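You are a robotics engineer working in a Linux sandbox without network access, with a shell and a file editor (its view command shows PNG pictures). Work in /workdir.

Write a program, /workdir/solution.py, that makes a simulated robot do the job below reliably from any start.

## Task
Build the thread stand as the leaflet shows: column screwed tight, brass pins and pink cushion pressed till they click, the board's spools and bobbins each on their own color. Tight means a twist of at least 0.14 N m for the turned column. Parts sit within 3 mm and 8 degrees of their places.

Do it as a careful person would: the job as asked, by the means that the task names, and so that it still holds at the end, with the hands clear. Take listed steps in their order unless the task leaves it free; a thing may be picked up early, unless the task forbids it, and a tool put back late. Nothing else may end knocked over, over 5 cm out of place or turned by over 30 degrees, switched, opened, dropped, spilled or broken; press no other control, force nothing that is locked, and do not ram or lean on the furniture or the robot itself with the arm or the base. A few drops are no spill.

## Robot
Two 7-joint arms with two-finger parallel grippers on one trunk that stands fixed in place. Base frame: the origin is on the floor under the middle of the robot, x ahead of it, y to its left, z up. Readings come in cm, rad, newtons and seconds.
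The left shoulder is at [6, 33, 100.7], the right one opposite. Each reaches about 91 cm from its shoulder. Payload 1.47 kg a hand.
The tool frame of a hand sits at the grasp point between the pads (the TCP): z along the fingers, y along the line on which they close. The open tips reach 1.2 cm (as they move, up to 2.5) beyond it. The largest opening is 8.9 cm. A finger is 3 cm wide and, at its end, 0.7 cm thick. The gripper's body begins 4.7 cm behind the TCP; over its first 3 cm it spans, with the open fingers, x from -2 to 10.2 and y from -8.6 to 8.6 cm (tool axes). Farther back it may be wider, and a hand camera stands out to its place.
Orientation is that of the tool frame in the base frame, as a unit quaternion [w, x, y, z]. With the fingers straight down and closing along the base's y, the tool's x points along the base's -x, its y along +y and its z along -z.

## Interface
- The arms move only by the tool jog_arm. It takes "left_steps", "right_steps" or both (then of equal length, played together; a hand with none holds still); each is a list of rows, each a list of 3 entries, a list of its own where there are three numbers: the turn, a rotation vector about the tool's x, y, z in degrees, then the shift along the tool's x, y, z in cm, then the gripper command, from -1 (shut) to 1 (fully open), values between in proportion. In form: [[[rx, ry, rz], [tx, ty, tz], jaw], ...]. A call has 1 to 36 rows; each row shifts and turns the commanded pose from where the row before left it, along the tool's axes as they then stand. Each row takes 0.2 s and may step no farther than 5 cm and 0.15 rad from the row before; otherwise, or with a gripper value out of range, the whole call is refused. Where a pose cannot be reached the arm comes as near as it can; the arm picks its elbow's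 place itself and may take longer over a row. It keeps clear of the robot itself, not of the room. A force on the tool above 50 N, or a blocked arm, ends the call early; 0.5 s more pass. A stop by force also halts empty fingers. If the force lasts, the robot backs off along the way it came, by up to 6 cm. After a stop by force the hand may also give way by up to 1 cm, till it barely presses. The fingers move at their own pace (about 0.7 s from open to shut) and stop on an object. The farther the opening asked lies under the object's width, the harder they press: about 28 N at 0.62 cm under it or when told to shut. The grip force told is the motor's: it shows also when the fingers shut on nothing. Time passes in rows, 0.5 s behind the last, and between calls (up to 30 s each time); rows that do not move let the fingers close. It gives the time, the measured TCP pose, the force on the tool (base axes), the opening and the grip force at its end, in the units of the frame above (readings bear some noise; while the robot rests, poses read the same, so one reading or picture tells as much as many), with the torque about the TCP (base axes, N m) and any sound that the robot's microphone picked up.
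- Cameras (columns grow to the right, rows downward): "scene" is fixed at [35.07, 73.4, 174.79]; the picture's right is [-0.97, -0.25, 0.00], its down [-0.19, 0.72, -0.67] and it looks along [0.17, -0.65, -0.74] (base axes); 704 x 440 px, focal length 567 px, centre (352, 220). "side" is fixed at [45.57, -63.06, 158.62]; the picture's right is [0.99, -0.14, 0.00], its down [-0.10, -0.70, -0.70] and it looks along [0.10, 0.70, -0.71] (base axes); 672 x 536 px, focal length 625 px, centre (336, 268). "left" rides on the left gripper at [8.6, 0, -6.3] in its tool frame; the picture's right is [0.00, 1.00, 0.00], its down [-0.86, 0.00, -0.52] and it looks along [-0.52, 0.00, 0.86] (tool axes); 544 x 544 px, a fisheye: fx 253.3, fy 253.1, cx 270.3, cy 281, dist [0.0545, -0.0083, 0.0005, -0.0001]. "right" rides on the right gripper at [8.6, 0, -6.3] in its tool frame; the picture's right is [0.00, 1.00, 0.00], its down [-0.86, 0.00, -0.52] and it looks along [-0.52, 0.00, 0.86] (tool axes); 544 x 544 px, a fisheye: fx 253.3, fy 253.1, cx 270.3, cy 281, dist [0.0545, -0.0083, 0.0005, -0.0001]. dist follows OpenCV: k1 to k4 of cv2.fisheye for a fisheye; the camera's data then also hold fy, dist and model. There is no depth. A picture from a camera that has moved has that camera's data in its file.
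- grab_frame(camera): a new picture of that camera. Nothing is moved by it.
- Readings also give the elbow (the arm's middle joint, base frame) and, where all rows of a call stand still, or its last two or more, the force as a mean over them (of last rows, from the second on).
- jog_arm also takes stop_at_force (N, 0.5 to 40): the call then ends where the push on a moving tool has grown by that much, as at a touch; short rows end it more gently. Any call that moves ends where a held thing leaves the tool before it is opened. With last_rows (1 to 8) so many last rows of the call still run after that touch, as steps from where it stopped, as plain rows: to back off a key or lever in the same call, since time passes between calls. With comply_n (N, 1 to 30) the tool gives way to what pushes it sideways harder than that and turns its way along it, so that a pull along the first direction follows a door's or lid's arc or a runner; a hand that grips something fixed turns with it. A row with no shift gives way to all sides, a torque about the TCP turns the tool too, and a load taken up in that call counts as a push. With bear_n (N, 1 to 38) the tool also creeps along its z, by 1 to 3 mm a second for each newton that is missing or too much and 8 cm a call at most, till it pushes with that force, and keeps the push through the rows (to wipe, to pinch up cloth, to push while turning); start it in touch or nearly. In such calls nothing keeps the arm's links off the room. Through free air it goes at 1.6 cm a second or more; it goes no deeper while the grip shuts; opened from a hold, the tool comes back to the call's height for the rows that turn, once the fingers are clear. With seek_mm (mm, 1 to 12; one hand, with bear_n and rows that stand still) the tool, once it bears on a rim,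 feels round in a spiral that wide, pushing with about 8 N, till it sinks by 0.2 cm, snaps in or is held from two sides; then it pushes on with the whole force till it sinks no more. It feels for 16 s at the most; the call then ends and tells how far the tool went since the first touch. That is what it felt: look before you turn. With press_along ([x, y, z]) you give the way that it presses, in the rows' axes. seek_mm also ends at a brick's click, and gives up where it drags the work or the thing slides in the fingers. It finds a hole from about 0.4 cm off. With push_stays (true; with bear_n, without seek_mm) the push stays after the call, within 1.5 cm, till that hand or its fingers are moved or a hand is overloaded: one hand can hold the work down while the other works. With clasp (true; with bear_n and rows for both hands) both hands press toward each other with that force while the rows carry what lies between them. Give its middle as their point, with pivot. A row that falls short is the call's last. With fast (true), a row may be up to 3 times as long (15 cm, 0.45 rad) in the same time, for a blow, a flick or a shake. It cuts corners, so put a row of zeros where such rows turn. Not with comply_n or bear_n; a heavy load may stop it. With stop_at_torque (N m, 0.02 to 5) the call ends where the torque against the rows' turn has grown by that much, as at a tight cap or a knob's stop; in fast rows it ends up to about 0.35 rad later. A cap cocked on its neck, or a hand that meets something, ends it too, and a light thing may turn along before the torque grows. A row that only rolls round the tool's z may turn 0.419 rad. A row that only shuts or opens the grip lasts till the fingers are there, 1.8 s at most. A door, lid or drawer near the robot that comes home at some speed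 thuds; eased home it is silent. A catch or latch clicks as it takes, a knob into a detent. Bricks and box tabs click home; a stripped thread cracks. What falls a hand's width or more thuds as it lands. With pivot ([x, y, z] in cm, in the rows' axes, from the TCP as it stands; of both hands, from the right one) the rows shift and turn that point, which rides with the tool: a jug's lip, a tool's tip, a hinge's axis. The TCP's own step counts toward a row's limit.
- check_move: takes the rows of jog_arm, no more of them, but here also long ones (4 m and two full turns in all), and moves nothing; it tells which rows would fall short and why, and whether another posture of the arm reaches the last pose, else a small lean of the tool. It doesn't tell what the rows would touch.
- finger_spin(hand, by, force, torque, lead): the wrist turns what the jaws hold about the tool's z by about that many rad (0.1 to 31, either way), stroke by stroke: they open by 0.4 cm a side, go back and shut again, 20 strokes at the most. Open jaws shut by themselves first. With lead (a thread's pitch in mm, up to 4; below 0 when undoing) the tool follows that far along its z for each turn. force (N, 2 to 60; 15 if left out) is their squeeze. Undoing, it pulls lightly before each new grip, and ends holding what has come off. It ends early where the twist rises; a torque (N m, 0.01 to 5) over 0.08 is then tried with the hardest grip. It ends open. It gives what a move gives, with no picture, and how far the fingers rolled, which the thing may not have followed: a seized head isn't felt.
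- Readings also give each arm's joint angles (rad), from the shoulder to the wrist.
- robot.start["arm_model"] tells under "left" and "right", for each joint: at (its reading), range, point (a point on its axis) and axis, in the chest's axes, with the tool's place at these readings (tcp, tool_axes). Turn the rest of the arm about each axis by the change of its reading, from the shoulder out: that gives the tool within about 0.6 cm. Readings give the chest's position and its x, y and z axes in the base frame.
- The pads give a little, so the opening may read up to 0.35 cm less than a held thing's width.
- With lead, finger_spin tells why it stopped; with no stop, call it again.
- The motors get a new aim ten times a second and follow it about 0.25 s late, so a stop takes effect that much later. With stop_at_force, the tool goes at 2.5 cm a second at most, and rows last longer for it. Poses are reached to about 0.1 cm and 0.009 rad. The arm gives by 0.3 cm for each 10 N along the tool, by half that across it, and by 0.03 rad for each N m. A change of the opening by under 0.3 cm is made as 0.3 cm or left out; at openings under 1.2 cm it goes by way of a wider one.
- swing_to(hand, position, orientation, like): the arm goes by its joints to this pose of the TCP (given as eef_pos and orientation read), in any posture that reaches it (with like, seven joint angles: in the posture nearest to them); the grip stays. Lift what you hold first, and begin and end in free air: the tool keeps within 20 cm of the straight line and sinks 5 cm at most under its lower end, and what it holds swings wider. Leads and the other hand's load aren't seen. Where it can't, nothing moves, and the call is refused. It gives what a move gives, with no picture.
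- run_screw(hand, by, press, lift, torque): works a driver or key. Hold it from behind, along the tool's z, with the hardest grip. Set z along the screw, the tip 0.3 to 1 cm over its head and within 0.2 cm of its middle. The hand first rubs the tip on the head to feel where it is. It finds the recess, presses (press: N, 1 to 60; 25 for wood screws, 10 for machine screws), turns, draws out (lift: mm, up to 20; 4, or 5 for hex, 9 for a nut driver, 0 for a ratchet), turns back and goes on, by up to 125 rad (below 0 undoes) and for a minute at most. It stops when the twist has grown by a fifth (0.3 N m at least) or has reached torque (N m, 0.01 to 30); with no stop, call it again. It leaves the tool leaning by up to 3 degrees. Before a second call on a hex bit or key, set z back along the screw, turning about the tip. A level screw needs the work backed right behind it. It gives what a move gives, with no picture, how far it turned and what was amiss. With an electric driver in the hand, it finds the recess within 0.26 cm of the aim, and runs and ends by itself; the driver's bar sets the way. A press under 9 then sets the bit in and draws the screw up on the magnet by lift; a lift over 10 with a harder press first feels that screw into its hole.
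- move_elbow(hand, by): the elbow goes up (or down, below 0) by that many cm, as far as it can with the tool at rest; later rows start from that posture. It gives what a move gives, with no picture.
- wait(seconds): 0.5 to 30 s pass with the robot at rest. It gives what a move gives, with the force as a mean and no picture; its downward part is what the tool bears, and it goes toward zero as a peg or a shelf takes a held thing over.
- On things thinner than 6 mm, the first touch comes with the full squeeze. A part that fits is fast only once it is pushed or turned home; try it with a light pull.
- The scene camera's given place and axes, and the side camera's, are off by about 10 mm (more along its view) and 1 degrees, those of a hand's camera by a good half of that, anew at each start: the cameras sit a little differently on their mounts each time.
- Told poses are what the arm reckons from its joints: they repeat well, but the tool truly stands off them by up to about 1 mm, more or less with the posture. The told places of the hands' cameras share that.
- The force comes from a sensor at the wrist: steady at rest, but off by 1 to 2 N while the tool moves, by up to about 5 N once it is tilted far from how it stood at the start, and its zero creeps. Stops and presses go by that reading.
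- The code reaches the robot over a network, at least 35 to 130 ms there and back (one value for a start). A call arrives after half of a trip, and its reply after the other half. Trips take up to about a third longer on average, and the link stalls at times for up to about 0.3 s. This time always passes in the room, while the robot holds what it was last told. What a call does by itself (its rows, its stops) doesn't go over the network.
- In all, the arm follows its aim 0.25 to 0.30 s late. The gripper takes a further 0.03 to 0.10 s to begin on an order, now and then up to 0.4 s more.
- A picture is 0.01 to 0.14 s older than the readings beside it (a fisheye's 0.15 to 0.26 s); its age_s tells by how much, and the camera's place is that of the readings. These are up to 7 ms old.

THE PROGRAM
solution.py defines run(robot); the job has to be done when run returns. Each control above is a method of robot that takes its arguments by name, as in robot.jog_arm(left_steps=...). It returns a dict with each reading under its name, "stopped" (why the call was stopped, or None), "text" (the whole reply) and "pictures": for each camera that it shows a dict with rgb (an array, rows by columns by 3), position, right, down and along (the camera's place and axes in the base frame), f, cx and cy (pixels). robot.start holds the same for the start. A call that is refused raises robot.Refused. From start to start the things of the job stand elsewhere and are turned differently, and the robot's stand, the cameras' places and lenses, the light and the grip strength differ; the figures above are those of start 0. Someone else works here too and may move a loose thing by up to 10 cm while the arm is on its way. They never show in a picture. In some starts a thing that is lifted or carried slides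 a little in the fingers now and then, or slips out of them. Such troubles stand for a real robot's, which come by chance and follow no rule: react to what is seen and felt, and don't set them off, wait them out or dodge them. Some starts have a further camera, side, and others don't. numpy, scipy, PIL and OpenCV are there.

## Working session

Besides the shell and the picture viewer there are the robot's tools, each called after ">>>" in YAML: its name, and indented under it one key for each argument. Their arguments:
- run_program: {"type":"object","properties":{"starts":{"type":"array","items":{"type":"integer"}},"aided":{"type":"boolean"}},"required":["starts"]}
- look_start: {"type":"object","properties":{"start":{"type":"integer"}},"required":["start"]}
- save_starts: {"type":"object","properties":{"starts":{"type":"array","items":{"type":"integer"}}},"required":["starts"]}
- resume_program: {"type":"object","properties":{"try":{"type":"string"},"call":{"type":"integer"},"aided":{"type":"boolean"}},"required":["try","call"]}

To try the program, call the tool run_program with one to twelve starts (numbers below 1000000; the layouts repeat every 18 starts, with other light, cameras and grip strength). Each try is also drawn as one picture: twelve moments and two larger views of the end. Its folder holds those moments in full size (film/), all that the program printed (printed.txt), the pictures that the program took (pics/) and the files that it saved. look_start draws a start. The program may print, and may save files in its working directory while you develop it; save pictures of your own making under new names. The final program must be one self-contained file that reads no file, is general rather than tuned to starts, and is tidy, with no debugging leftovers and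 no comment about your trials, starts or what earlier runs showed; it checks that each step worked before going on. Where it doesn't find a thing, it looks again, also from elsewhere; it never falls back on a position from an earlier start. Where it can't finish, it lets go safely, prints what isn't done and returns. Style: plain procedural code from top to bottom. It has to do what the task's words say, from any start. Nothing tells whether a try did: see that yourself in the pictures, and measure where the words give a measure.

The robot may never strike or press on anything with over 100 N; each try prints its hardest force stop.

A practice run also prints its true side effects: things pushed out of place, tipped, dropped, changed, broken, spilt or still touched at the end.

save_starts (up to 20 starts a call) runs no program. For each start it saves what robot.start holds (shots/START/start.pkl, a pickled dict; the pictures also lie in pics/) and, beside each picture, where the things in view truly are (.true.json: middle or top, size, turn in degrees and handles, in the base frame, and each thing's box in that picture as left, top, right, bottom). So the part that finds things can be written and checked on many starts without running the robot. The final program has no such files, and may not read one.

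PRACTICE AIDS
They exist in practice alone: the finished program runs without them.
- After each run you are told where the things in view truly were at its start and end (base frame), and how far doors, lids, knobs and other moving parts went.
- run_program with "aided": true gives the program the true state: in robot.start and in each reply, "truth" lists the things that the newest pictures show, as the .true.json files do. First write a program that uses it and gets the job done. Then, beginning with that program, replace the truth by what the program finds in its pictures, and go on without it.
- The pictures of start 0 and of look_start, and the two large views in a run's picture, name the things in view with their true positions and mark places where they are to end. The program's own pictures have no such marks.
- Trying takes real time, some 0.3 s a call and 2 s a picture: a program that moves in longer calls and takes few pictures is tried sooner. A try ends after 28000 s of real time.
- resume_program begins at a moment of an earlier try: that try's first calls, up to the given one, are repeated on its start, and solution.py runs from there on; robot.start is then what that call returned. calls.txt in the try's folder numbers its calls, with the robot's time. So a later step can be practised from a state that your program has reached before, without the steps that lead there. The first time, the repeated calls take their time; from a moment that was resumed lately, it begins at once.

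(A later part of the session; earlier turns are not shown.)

```bash
cd /workdir && ls runs | tail -12 && wc -l src/*.py
```

```text
020_start0
020_start10
020_start11
020_start14
021_start0
022_start0
023_start0
023_start1
023_start2
023_start3
023_start4
023_start5
   218 src/a_head.py
   378 src/b_hand.py
   188 src/c_look.py
   315 src/c_parts.py
   191 src/d_plan.py
   218 src/e_survey.py
   483 src/f_steps.py
    93 src/x_debug.py
    65 src/x_mech.py
    29 src/x_probe.py
    13 src/x_resume.py
    32 src/x_survey.py
    20 src/x_truth.py
  2243 total
```

```bash
cd /workdir && cat src/a_head.py src/b_hand.py
```

```text
"""Builds the thread stand in the leaflet's order: column, pins, spools, bobbins, collar, cushion.

Lengths are in cm. A part is a body of revolution, placed by the middle of its foot and by its
axis from foot to top. The dict "job" carries the robot, its last reading and all that was seen.
"""
import contextlib
import functools
import itertools

import cv2
import numpy as np
from scipy import ndimage
from scipy.optimize import least_squares
from scipy.spatial.transform import Rotation

HANDS = ("left", "right")
COLOURS = ("yellow", "red", "green", "blue")
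UP = np.array([0.0, 0.0, 1.0])
FINGERS_DOWN = np.diag([1.0, -1.0, -1.0])

# hull: cylinders (radius, from, to) that enclose the part; bands: the stretches that the pads may
# hold, as (from, to, width, least length of contact); two_way: both ends look much alike.
KINDS = {
    "column": dict(hull=[(1.48, 0, 1.9), (1.29, 0, 8.55), (0.38, 8.5, 10.2)], two_way=False,
                   bands=[(3.95, 8.5, 2.55, 2.0), (0.0, 1.6, 2.92, 1.3), (8.55, 10.2, 0.74, 1.2)]),
    "pin": dict(hull=[(0.25, 0, 7.6)], two_way=True, bands=[(3.2, 7.6, 0.5, 1.8)]),
    "spool": dict(hull=[(1.6, 0, 4.0)], two_way=True, bands=[(0.0, 4.0, 3.15, 1.4)]),
    "bobbin": dict(hull=[(1.0, 0, 1.2)], two_way=True, bands=[(0.0, 1.2, 2.0, 0.7)]),
    "collar": dict(hull=[(2.8, 0, 1.6)], two_way=False, bands=[(0.3, 1.6, 5.55, 0.7)]),
    "cushion": dict(hull=[(1.8, 0, 4.1), (2.35, 0.6, 3.8)], two_way=False, bands=[(1.2, 3.2, 4.65, 1.2)]),
}

# What a part looks like, from the middle of its foot to the middle of its top: radius, height and
# the paint of the stretch that begins there ("own" is the colour of a spool or bobbin).
PROFILES = {
    "column": [(0, 0, "dark"), (0.3, 0, "wood"), (1.42, 0, "wood"), (1.47, 1.58, "wood"), (0.99, 2.2, "wood"),
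               (0.91, 3.0, "wood"), (1.27, 3.92, "wood"), (1.26, 6.82, "wood"), (1.0, 7.44, "wood"),
               (1.25, 8.02, "wood"), (1.23, 8.5, "wood"), (0.4, 8.55, "wood"), (0.35, 10.2, "wood"), (0, 10.2, "")],
    "pin": [(0, 0, "brass"), (0.25, 0, "brass"), (0.25, 7.6, "brass"), (0, 7.6, "")],
    "spool": [(0, 0, "dark"), (0.28, 0, ""), (0.63, 0, "own"), (1.19, 0, ""), (1.47, 0, ""), (1.6, 0.15, ""),
              (1.56, 0.45, ""), (1.48, 0.48, "own"), (1.48, 3.52, ""), (1.56, 3.55, ""), (1.6, 3.85, ""), (1.47, 4, ""),
              (1.19, 4, "own"), (0.63, 4, ""), (0.28, 4, "dark"), (0, 4, "")],
    "bobbin": [(0, 0, "dark"), (0.24, 0, "own"), (1.01, 0.06, "own"), (1.01, 1.14, "own"), (0.24, 1.2, "dark"), (0, 1.2, "")],
    "collar": [(0, 0, "dark"), (0.4, 0, "wood"), (2.44, 0, "wood"), (2.74, 0.28, "wood"), (2.79, 1.25, "wood"),
               (2.56, 1.5, "wood"), (2.5, 0.56, "wood"), (0.4, 0.52, "dark"), (0, 0.52, "")],
    "cushion": [(0, 0, "dark"), (0.4, 0, "wood"), (1.76, 0, "wood"), (1.8, 0.5, "pink"), (2.13, 0.8, "pink"),
                (2.32, 1.7, "pink"), (2.33, 2.85, "pink"), (2.07, 3.56, "pink"), (1.3, 3.92, "pink"),
                (0.5, 4.08, "white"), (0, 4.1, "")],
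}

# The workplace in the frame of the base's top face: boxes as (from, to) along x, y and z.
BOARD = ((-10.0, 12.0), (-33.0, 33.0), (-4.0, -2.0))
TABLE = ((-14.0, 60.0), (-90.0, 90.0), (-9.0, -2.9))
PLATE = ((-6.6, 6.6), (-6.6, 6.6), (-4.0, 0.0))
RACK = ((-7.0, -4.6), (-29.0, -10.4), (-4.0, -0.4))
FIXTURES = (
    BOARD, TABLE, PLATE, RACK,
    ((-7.8, 7.8), (-3.1, 3.1), (-4.0, -1.0)),      # jig
    ((-3.1, 3.1), (-7.8, 7.8), (-4.0, -1.0)),
    ((10.1, 12.0), (-20.3, 20.3), (-4.0, -0.4)),   # the leaflet's ledge
    ((27.0, 60.0), (-90.0, 90.0), (-4.0, 40.0)),   # the machines at the back
)
LEAFLET = dict(foot=np.array([11.0, 0.0, -2.0]), lean=np.radians(27), half_width=20.9, length=33.0)
WOOL_CONE = dict(foot=np.array([23.0, -27.0, -2.9]), radius=4.8, height=15.5)
HOLES = dict(yellow=(-4.1, -4.1), red=(-4.1, 4.1), green=(4.1, -4.1), blue=(4.1, 4.1))
DOT_RADIUS = 2.14

# Where each kind ends, in the leaflet's order. height: of its foot over the base; entry: how much
# higher it meets its hole or peg; sink: how far below that it is surely in; play: how far off the
# middle it still goes in; proud: how much too high it stands till it is screwed or pressed home;
# gaps: how far above its place it may be let go.
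SEATS = {
    "column": dict(height=0.0, entry=1.3, sink=0.55, play=0.1, proud=0.3, gaps=(0.3,)),
    "pin": dict(height=-1.2, entry=1.2, sink=0.25, play=0.08, proud=0.4, gaps=(0,)),
    "spool": dict(height=0.0, entry=6.4, sink=1.0, play=0.25, proud=0, gaps=(0, 0.8, 1.6)),
    "bobbin": dict(height=4.0, entry=2.4, sink=0.8, play=0.18, proud=0, gaps=(0, 0.6, 1.1)),
    "collar": dict(height=8.5, entry=1.7, sink=0.7, play=0.1, proud=0, gaps=(0, 0.5)),
    "cushion": dict(height=9.0, entry=1.25, sink=0.55, play=0.1, proud=0.1, gaps=(0,)),
}
PUSH_FITS = ("pin", "cushion")
TIGHT = 0.2   # N m; a margin over the 0.14 asked for
CAMERA = np.array([8.6, 0.0, -6.3])
PLAIN_POSTURE = [-0.46, -0.47, 0.0, 2.04, 0.0, 1.57, 0.0]
RELEASE_PLAY = 0.8
SAG = 1.3     # room under a carried part, beyond the usual, in case it slides in the fingers
GOOD_PLAN, FAIR_PLAN, POOR_GRIP = 3.8, 2.6, 1.5
SURE, FOUND, STILL_THERE, GONE = 2.2, 1.4, 1.1, 0.7   # marks on the scale of a pose's "quality"

# Paints as ranges (hue from, hue to, least saturation), once a picture is balanced on the board's grey.
BOARD_GREY = (0.485, 0.5, 0.515)
PAINTS = dict(yellow=[(37, 64, 0.5), (42, 64, 0.25)], red=[(-10, 7, 0.27)], green=[(100, 155, 0.2)],
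              blue=[(213, 243, 0.24)], pink=[(-40, -10, 0.25)], wood=[(6, 26, 0.3), (4, 22, 0.15)],
              brass=[(25, 48, 0.48), (31, 48, 0.25)])


# ---------------------------------------------------------------- geometry

def unit(v):
    v = np.asarray(v, float)
    return v / np.maximum(np.linalg.norm(v, axis=-1, keepdims=True), 1e-9)


def turn(rotvec):
    return Rotation.from_rotvec(rotvec).as_matrix()


def angle_between(a, b):
    return np.degrees(np.arccos(np.clip(np.sum(unit(a) * unit(b), axis=-1), -1, 1)))


def ring(count):
    angles = np.arange(count) * 2 * np.pi / count
    return np.c_[np.cos(angles), np.sin(angles), 0 * angles]


def frame_along(axis, beside=(0.0, 1.0, 0.0)):
    """Frames whose z is the axis and whose y lies as near to `beside` as it can."""
    z = unit(axis)
    x = np.cross(beside, z)
    x = unit(np.where(np.linalg.norm(x, axis=-1, keepdims=True) < 0.05, np.cross(UP, z), x))
    return np.stack([x, np.cross(z, x), z], axis=-1)


def length_of(kind):
    return max(top for _, _, top in KINDS[kind]["hull"])


def radius_of(kind):
    return max(radius for radius, _, _ in KINDS[kind]["hull"])


def middle_of(part):
    return part["foot"] + part["axis"] * length_of(part["kind"]) / 2


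def name_of(part):
    return (part.get("colour", "") + " " + part["kind"]).strip()


def lies_flat(part):
    return abs(part["axis"][2]) < 0.3


def placed(part, foot, axis):
    return dict(part, foot=np.asarray(foot, float), axis=unit(axis))


def reversed_part(part):
    return placed(part, part["foot"] + part["axis"] * length_of(part["kind"]), -part["axis"])


def on_stand(job, point):
    """A point of the workplace's frame, in the robot's frame."""
    return job["stand"]["origin"] + np.asarray(point, float) @ job["stand"]["axes"].T


def on_base(job, point):
    """The same for the base itself, which has some play in its jig."""
    return job["base"][:3] + np.asarray(point, float) @ turn(job["base"][3] * UP).T


def in_stand(job, point):
    return (point - job["stand"]["origin"]) @ job["stand"]["axes"]


def corner_distance(*excesses):
    """Signed distance from a shape, given how far a point lies beyond each pair of its faces."""
    outside = np.sqrt(sum(np.maximum(e, 0) ** 2 for e in excesses))
    return outside + np.minimum(np.maximum.reduce(excesses), 0)


def box_distance(points, box):
    return corner_distance(*[np.abs(points[..., i] - (a + b) / 2) - (b - a) / 2
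                             for i, (a, b) in enumerate(box)])


def hull_distance(points, foot, axis, hull):
    offset = points - foot.astype(points.dtype)
    along = offset @ axis.astype(points.dtype)
    across = np.sqrt(np.maximum(np.einsum("...i,...i", offset, offset) - along ** 2, 0))
    return np.minimum.reduce([corner_distance(across - r, np.abs(along - (a + b) / 2) - (b - a) / 2)
                              for r, a, b in hull])


def part_distance(points, part):
    return hull_distance(points, part["foot"], part["axis"], KINDS[part["kind"]]["hull"])


def fixture_distance(job, points):
    if "stand" not in job:
        return points[..., 2] - job["shoulder"]["left"][2]
    local = in_stand(job, points).astype(np.float32)
    found = [box_distance(local, box) for box in FIXTURES]
    found.append(hull_distance(local, WOOL_CONE["foot"], UP, [(WOOL_CONE["radius"], 0, WOOL_CONE["height"])]))
    x, y, z = np.moveaxis(local - LEAFLET["foot"].astype(np.float32), -1, 0)
    sin, cos = float(np.sin(LEAFLET["lean"])), float(np.cos(LEAFLET["lean"]))
    found.append(corner_distance(z * sin - x * cos, np.abs(y) - LEAFLET["half_width"],
                                 x * sin + z * cos - LEAFLET["length"]))
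    return np.minimum.reduce(found)


def scene_distance(job, points, parts):
    """Distance of points from the fixtures and from these parts."""
    points = np.asarray(points, np.float32)
    flat = points.reshape(-1, 3)
    distance = fixture_distance(job, flat)
    for part in parts:
        reach = np.hypot(length_of(part["kind"]) / 2, radius_of(part["kind"])) + 7
        offset = flat - middle_of(part).astype(np.float32)
        near = np.einsum("ij,ij->i", offset, offset) < reach ** 2
        distance[near] = np.minimum(distance[near], part_distance(flat[near], part))
    return distance.reshape(points.shape[:-1])


def other_parts(job, part=None):
    """The parts whose place is known, without this one."""
    return [p for p in job["parts"] if "foot" in p and (part is None or p["id"] != part["id"])]


# ---------------------------------------------------------------- the hand and what it may touch

def tip_reach(width):
    """How far the finger tips stand beyond the TCP at this opening."""
    return np.sqrt(5.5 ** 2 - (width / 2 - 0.9) ** 2) - 3.0


def finger_balls(width):
    """Balls (x, y, z, radius) in the tool frame that fill both fingers."""
    pad, tip = width / 2, tip_reach(width)
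    balls = [(x, pad + y, tip, 0) for x in (-1.5, 0, 1.5) for y in (0, 0.7)]
    balls += [(x, pad + 0.35, tip - z, 0.35) for x in (-1.15, -0.55, 0, 0.55, 1.15) for z in (0.5, 1.2)]
    balls += [(x, pad + 0.48, tip - z, 0.48) for x in (-1.05, 0, 1.05) for z in (2.0, 2.7, 3.4)]
    balls += [(x, pad + 0.7, tip - 4.3, 0.7) for x in (-0.9, 0, 0.9)]
    return np.array([(x, side * y, z, r) for x, y, z, r in balls for side in (-1, 1)])


def body_balls(width):
    """Balls that fill the links, the gripper's body, its camera and the wrist."""
    pad, tip = width / 2, tip_reach(width)
    bend = np.arcsin((pad - 0.9) / 5.5) + 0.42
    knuckle = np.array([3.5 + 5 * np.sin(bend), -9.1 + 5 * np.cos(bend)])
    joint, root = np.array([pad + 2.6, tip - 6.1]), np.array([pad + 1.1, tip - 4.6])
    links = [(0, *knuckle, 0.9), (0, *(knuckle + joint) / 2, 0.9), (0, *(knuckle + (3.5, -9.1)) / 2, 0.9)]
    links += [(x, *at, 0.9) for x in (-0.7, 0.7) for at in (joint, root, (joint + root) / 2, (root + (2, -7.6)) / 2)]
    balls = [(x, side * y, z, r) for x, y, z, r in links for side in (-1, 1)]
    balls += [(x, y, -5.6, 1.0) for x in (-1.5, -0.5, 0.5, 1.5) for y in np.linspace(-4.2, 4.2, 8)]
    balls += [(0, y, z, r) for y, z, r in [(-2.6, -8, 3.0), (0, -8, 3.0), (2.6, -8, 3.0), (-1.7, -11, 3.5), (1.7, -11, 3.5)]]
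    balls += [(0, 0, -14, 4.4), (0, 0, -17, 5.4), (0, 0, -21, 5), (0, 0, -25, 5)]
    balls += [(-4.4, y, z, 1.5) for y in (-0.8, 0.8) for z in (-8.6, -10.9)]
    balls += [(9.2, 0, -7.9, 2.2), (7.2, 0, -9.9, 0.8), (5.9, 0, -10.9, 0.8), (4.6, 0, -11.9, 0.8)]
    return np.array(balls)


def hand_balls(width):
    return np.concatenate([finger_balls(width), body_balls(width)])


def part_balls(part):
    """Points on the rims of a part, as balls without size."""
    outward = ring(10) @ frame_along(part["axis"]).T
    points = [part["foot"] + height * part["axis"] + radius * outward
              for radius, low, high in KINDS[part["kind"]]["hull"]
              for height in np.linspace(low, high, 2 + int((high - low) / 1.5))]
    return np.pad(np.concatenate(points), ((0, 0), (0, 1)))


def ball_clearance(job, positions, frames, balls, parts):
    """For each tool pose, the least room between these balls and the scene."""
    least = []
    for i in range(0, len(positions), 500):
        points = positions[i:i + 500, None] + balls[:, :3] @ frames[i:i + 500].transpose(0, 2, 1)
        least.append((scene_distance(job, points, parts) - balls[:, 3]).min(axis=1))
    return np.concatenate(least) if least else np.zeros(0)


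def hand_clearance(job, positions, frames, width, load=None):
    """For each tool pose, the least room round the hand and its load."""
    parts = other_parts(job, load)
    room = ball_clearance(job, positions, frames, hand_balls(width), parts)
    for sag in (0, SAG / 2) if load else ():
        room = np.minimum(room, ball_clearance(job, positions - sag * UP, frames, part_balls(load), parts))
    return room


def wrist_clearance(job, positions, frames):
    """The room under the last joint, which may hang 7.6 cm below the axis of a leaning tool."""
    along = frames[:, :, 2]
    joint = positions - 24.7 * along - 7.6 * (UP - along * along[:, 2:])
    return scene_distance(job, joint, other_parts(job)) - 6.0


def reach_margin(job, hand, positions, frames):
    """How much farther the arm could stretch at these tool poses."""
    along = frames[..., 2]
    wrist = positions - 24.7 * along - job["shoulder"][hand]
    axial = np.sum(wrist * along, axis=-1)
    radial = np.sqrt(np.maximum(np.sum(wrist ** 2, axis=-1) - axial ** 2, 0))
    return 64.6 - np.hypot(axial, radial - 7.6)


def bearing(job, hand, positions):
    offset = positions - job["shoulder"][hand]
    return np.arctan2(offset[..., 1], offset[..., 0])


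def coordinates(job, hand, positions, frames):
    """Tool poses as (x, y, z, lean about x, lean about y, roll); roll counts from the arm's bearing."""
    along = frames[..., 2]
    lean = unit(np.cross(-UP, along)) * np.arccos(np.clip(-along[..., 2:], -1, 1))
    side = np.einsum("...ji,...j->...i", turn(lean), frames[..., 0])
    roll = np.arctan2(side[..., 1], side[..., 0]) - bearing(job, hand, positions)
    return np.concatenate([positions, lean[..., :2], ((roll + np.pi) % (2 * np.pi) - np.pi)[..., None]], axis=-1)


def poses_at(job, hand, coords):
    positions = coords[..., :3]
    yaw = coords[..., 5] + bearing(job, hand, positions)
    lean = np.concatenate([coords[..., 3:5], 0 * coords[..., :1]], axis=-1)
    return positions, turn(lean) @ turn(yaw[..., None] * UP) @ FINGERS_DOWN


def comfort(job, hand, positions, frames, rise):
    """How well the arm can take these poses and rise from them; -inf where it cannot."""
    coords = coordinates(job, hand, positions, frames)
    reach = np.minimum(reach_margin(job, hand, positions, frames),
                       reach_margin(job, hand, positions + rise * UP, frames))
    lean, roll = np.degrees(np.hypot(coords[:, 3], coords[:, 4])), np.degrees(np.abs(coords[:, 5]))
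    score = 0.3 * np.minimum(reach, 2.5) - (lean / 60) ** 2 - 0.4 * (roll / 140) ** 2
    return np.where((reach > 0.6) & (roll < 145), score, -np.inf)


# ---------------------------------------------------------------- moving

def call(job, control, **arguments):
    reply = getattr(job["robot"], control)(**arguments)
    job["reading"] = reply
    job["heard"] += str(reply.get("heard", ""))
    for hand, load in job["load"].items():
        if load and job["jaw"][hand] == -1 and width_of(job, hand) < 0.4 * load["width"]:
            job["load"][hand] = None
    return reply


def side_of(hand):
    return 1 if hand == "left" else -1


def pose_of(job, hand):
    w, x, y, z = job["reading"][hand + "_orientation"]
    return job["reading"][hand + "_eef_pos"] - job["offset"][hand], Rotation.from_quat([x, y, z, w]).as_matrix()


def present(job, hand):
    """The hand's coordinates; the wrist's joints tell on which side a roll near a half turn lies."""
    coords, joints = coordinates(job, hand, *pose_of(job, hand)), job["reading"][hand + "_joint angles"]
    coords[5] += 2 * np.pi * np.round(((joints[4] + joints[6]) * side_of(hand) - coords[5]) / (2 * np.pi))
    return coords


def width_of(job, hand):
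    return job["reading"][hand + "_width"]


def force_on(job, hand):
    return np.array(job["reading"].get(hand + "_mean force", job["reading"][hand + "_force"]))


def rows_through(job, hand, positions, frames):
    """The rows that lead from the present pose through these poses."""
    position, frame = pose_of(job, hand)
    rows = []
    for next_position, next_frame in zip(positions, frames):
        rotation = Rotation.from_matrix(frame.T @ next_frame).as_rotvec(degrees=True)
        rows.append([rotation.tolist(), ((next_position - position) @ frame).tolist(), job["jaw"][hand]])
        position, frame = next_position, next_frame
    return rows


def still_rows(job, hand, count):
    return [[[0, 0, 0], [0, 0, 0], job["jaw"][hand]] for _ in range(count)]


def jog(job, hand, rows, **options):
    """Plays rows; returns why they were stopped, or None."""
    for i in range(0, len(rows), 36):
        stopped = call(job, "jog_arm", **{hand + "_steps": rows[i:i + 36]}, **options)["stopped"]
        if stopped:
            return stopped
    return None


def steady_force(job, hand):
    jog(job, hand, still_rows(job, hand, 3))
    return force_on(job, hand)


def shift(job, hand, offset, step=1.0, rest=0, **options):
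    """Moves the tool along a straight line without turning it, then rests for so many rows."""
    count = max(1, int(np.ceil(np.linalg.norm(offset) / step)))
    row = [[0, 0, 0], (np.asarray(offset) @ pose_of(job, hand)[1] / count).tolist(), job["jaw"][hand]]
    return jog(job, hand, [row] * count + still_rows(job, hand, rest), **options)


def set_opening(job, hand, width):
    job["jaw"][hand] = float(np.clip(width / 4.44 - 1, -1, 1))
    jog(job, hand, still_rows(job, hand, 1))


def spread(waypoints, step, step_angle):
    """Coordinates along the straight stretches between waypoints, without the first."""
    coords = []
    for a, b in zip(waypoints, waypoints[1:]):
        distance = np.linalg.norm(b[:3] - a[:3])
        angle = np.linalg.norm(b[3:] - a[3:]) + distance / 40
        count = int(np.ceil(max(distance / step, angle / step_angle, 1e-6)))
        coords += [a + (b - a) * (i + 1) / count for i in range(count)]
    return np.array(coords)


def move_straight(job, hand, position, frame, step=2.0, **options):
    ends = [present(job, hand), coordinates(job, hand, position, frame)]
    return jog(job, hand, rows_through(job, hand, *poses_at(job, hand, spread(ends, step, 0.13))), **options)


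def settle_at(job, hand, position, frame, **options):
    """Goes to a nearby pose and corrects what the joints' steps leave over."""
    stopped = move_straight(job, hand, position, frame, **options)
    for _ in range(2):
        if stopped or np.linalg.norm(pose_of(job, hand)[0] - position) < 0.08:
            break
        stopped = move_straight(job, hand, position, frame, **options)
    return stopped


def way_out(job, hand, position, frame, width, load=None):
    """The end of a short straight way from a pose into free air, or None."""
    balls = np.concatenate([hand_balls(width)] + ([part_balls(load)] if load else []))
    back, upward = -frame[:, 2], UP if load else unit(UP - frame[:, 1] * frame[2, 1])
    ways = [back, unit(back + upward), upward][::-1 if load else 1] + [unit(back + side * frame[:, 0]) for side in (0.5, -0.5)]
    for room, way in itertools.product((1.3, 0.6), ways):
        positions = position + np.arange(0, 10.1, 0.3)[:, None] * way
        frames = np.tile(frame, (len(positions), 1, 1))
        clear = ball_clearance(job, positions, frames, balls, other_parts(job, load))
        passable = (clear > min(clear[0], 0.2) - 0.08) & (reach_margin(job, hand, positions, frames) > 0.4)
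        free = np.flatnonzero(np.logical_and.accumulate(passable) & (clear > room))
        if len(free):
            return positions[max(free[free <= free[0] + (SAG / 0.6 if load else 0)][-1], 1)]
    return None


def withdraw(job, hand):
    """Takes the hand, and its load with it, straight out into free air."""
    position, frame = pose_of(job, hand)
    end = way_out(job, hand, position, frame, width_of(job, hand), job["load"][hand])
    move_straight(job, hand, position + 3 * UP if end is None else end, frame, step=0.8, stop_at_force=25)


def high_route(job, hand, rng, start, goal, boldness):
    """Random waypoints that rise, cross and come down again."""
    first, last = start.copy(), goal.copy()
    level = min(start[2], goal[2]) + rng.uniform(0, 8 + 14 * boldness)
    for point in (first, last):
        if rng.random() < 0.3:
            point[:3] -= poses_at(job, hand, point)[1][:, 2] * rng.uniform(2, 8)
        else:
            point[2] = max(point[2], level - rng.uniform(0, 8) * rng.integers(2))
    via = first + (last - first) * rng.uniform(0.1, 0.9)
    if rng.random() < 0.7:
        via[2] = max(via[2], level)
        via[:2] += rng.normal((-4, 0), 5) * boldness
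        via[3:] = first[3:] + (last[3:] - first[3:]) * rng.random(3)
        heading = bearing(job, hand, via[:3])
        via[3:5] += np.array([np.sin(heading), -np.cos(heading)]) * rng.uniform(0, 0.6) * boldness
    return np.array([start, first, via, (via + last) / 2, last, goal])


def low_route(rng, start, goal, boldness):
    """Random waypoints that stay low till they are next to the goal, and rise only there."""
    first, near = start.copy(), goal.copy()
    first[2] += rng.uniform(0, 6) * boldness
    near[:3] += turn(rng.normal(0, 0.4) * UP) @ unit((start - goal)[:3] * (1, 1, 0)) * rng.uniform(4, 20)
    above = near.copy()
    above[:2] += (goal - near)[:2] * rng.uniform(0, 0.7)
    near[2] = min(first[2] + rng.uniform(0, 4) * boldness, goal[2])
    near[3:] += (start - goal)[3:] * rng.uniform(0, 1) * rng.integers(2)
    via = first + (near - first) * rng.uniform(0.2, 0.8)
    via[:2] += rng.normal((3, 0), 4) * boldness
    return np.array([start, first, via, near, above, goal])


def routes(job, hand, start, goal, loaded):
    """Waypoint lists from start to goal: the short ones first, and with a load those that are low and far from the table's edge."""
    rng = np.random.default_rng(0)
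    boldness = np.minimum(np.linspace(0, 2, 400), 1)
    found = [np.linspace(start, goal, 6)] + [high_route(job, hand, rng, start, goal, value) for value in boldness]
    found = np.array(found + [low_route(rng, start, goal, value) for value in boldness if loaded])
    steps, middles = np.diff(found, axis=1), (found[:, 1:, :3] + found[:, :-1, :3]) / 2
    cost = np.linalg.norm(steps[..., :3], axis=2) + 4 * np.linalg.norm(steps[..., 3:], axis=2)
    if loaded:
        height, outward = middles[..., 2] - min(start[2], goal[2]), np.maximum(2 - in_stand(job, middles)[..., 0], 0)
        cost += (height + 0.5) * (0.6 * np.linalg.norm(steps[..., :2], axis=2) + 0.06 * outward * cost)
    return found[np.argsort(cost.sum(axis=1))]


def in_reach(job, hand, positions, frames):
    """Asks the robot whether the arm can follow these poses."""
    keep = np.unique(np.linspace(len(positions) - 1, 0, min(30, len(positions))).round().astype(int))
    rows = rows_through(job, hand, positions[keep], frames[keep])
    return "fall short" not in job["robot"].check_move(**{hand + "_steps": rows})["text"]


def find_route(job, hand, position, frame, width):
    """Coordinates of a way to this pose on which the hand and its load touch nothing, or None."""
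    load = job["load"][hand]
    start, goal = present(job, hand), coordinates(job, hand, position, frame)
    ends = hand_clearance(job, *poses_at(job, hand, np.array([start, goal])), width, load)
    refusals = 0
    for waypoints in routes(job, hand, start, goal, load is not None):
        coords = spread(waypoints, 1.0, 0.07)
        positions, frames = poses_at(job, hand, coords)
        if reach_margin(job, hand, positions, frames).min() < 0.3:
            continue
        if load:
            carried = in_stand(job, positions + frames @ middle_of(load))[:, 0]
            if carried.min() < min(carried[0], carried[-1], BOARD[0][0] + 3) - 0.3:
                continue
        needed = np.minimum.reduce([ends[0] - 0.15 + 0.2 * np.linalg.norm(positions - start[:3], axis=1),
                                    ends[1] - 0.15 + 0.2 * np.linalg.norm(positions - goal[:3], axis=1),
                                    np.full(len(coords), 1.3)])
        if any((hand_clearance(job, positions[i::4], frames[i::4], width, load) < needed[i::4]).any() for i in range(4)):
            continue
        if wrist_clearance(job, positions, frames).min() < 0:
            continue
        if in_reach(job, hand, positions, frames):
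            return waypoints
        refusals += 1
        if refusals > 5:
            break
    return None


def follow_route(job, hand, position, frame, opening=None):
    """Takes the hand to a pose through free air; an empty hand may change its opening on the way."""
    width = width_of(job, hand)
    if opening is not None and opening < width - 0.3 and width > 8:
        set_opening(job, hand, opening)
        width = opening
    waypoints = find_route(job, hand, position, frame, width if opening is None else max(width, opening))
    if waypoints is None:
        return False
    if opening is not None:
        job["jaw"][hand] = float(np.clip(opening / 4.44 - 1, -1, 1))
    coords = spread(waypoints, 2.0 if job["load"][hand] else 3.5, 0.135)
    stopped = jog(job, hand, rows_through(job, hand, *poses_at(job, hand, coords)) + still_rows(job, hand, 2))
    return not stopped and np.linalg.norm(pose_of(job, hand)[0] - position) < 1.0


def parked_pose(job, hand):
    return poses_at(job, hand, np.array([36, 48 * side_of(hand), 112, 0, 0, 0.0]))


def is_wound(job, hand):
    """Whether an empty hand's wrist has flipped over or its upper arm has rolled far, which leaves the joints little room."""
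    joints = job["reading"][hand + "_joint angles"]
    return job["load"][hand] is None and (abs(joints[2]) > 2 or (abs(joints[4]) > 1.6 and joints[5] < 0))


def unwind(job, hand):
    """Takes the hand aside and there swings the arm into its plain posture."""
    position, frame = parked_pose(job, hand)
    for kept in ((1, 1, 1), (0, 0, 1), (0, 0, 0)):
        if follow_route(job, hand, *poses_at(job, hand, np.r_[position, present(job, hand)[3:] * kept])):
            x, y, z, w = Rotation.from_matrix(frame).as_quat()
            with contextlib.suppress(job["robot"].Refused):
                call(job, "swing_to", hand=hand, position=position.tolist(), orientation=[w, x, y, z], like=PLAIN_POSTURE)
                return


def travel(job, hand, position, frame, opening=None):
    """Follows a route to a pose; an arm that has wound itself up is unwound and sent again."""
    for _ in range(2):
        if is_wound(job, hand):
            unwind(job, hand)
        arrived = follow_route(job, hand, position, frame, opening)
        if not is_wound(job, hand):
            break
    return arrived


def park(job, hand):
    position, frame = parked_pose(job, hand)
    return np.linalg.norm(pose_of(job, hand)[0] - position) < 1 or travel(job, hand, position, frame)


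def give_way_to(job, hand):
    return park(job, HANDS[1 - HANDS.index(hand)])
```

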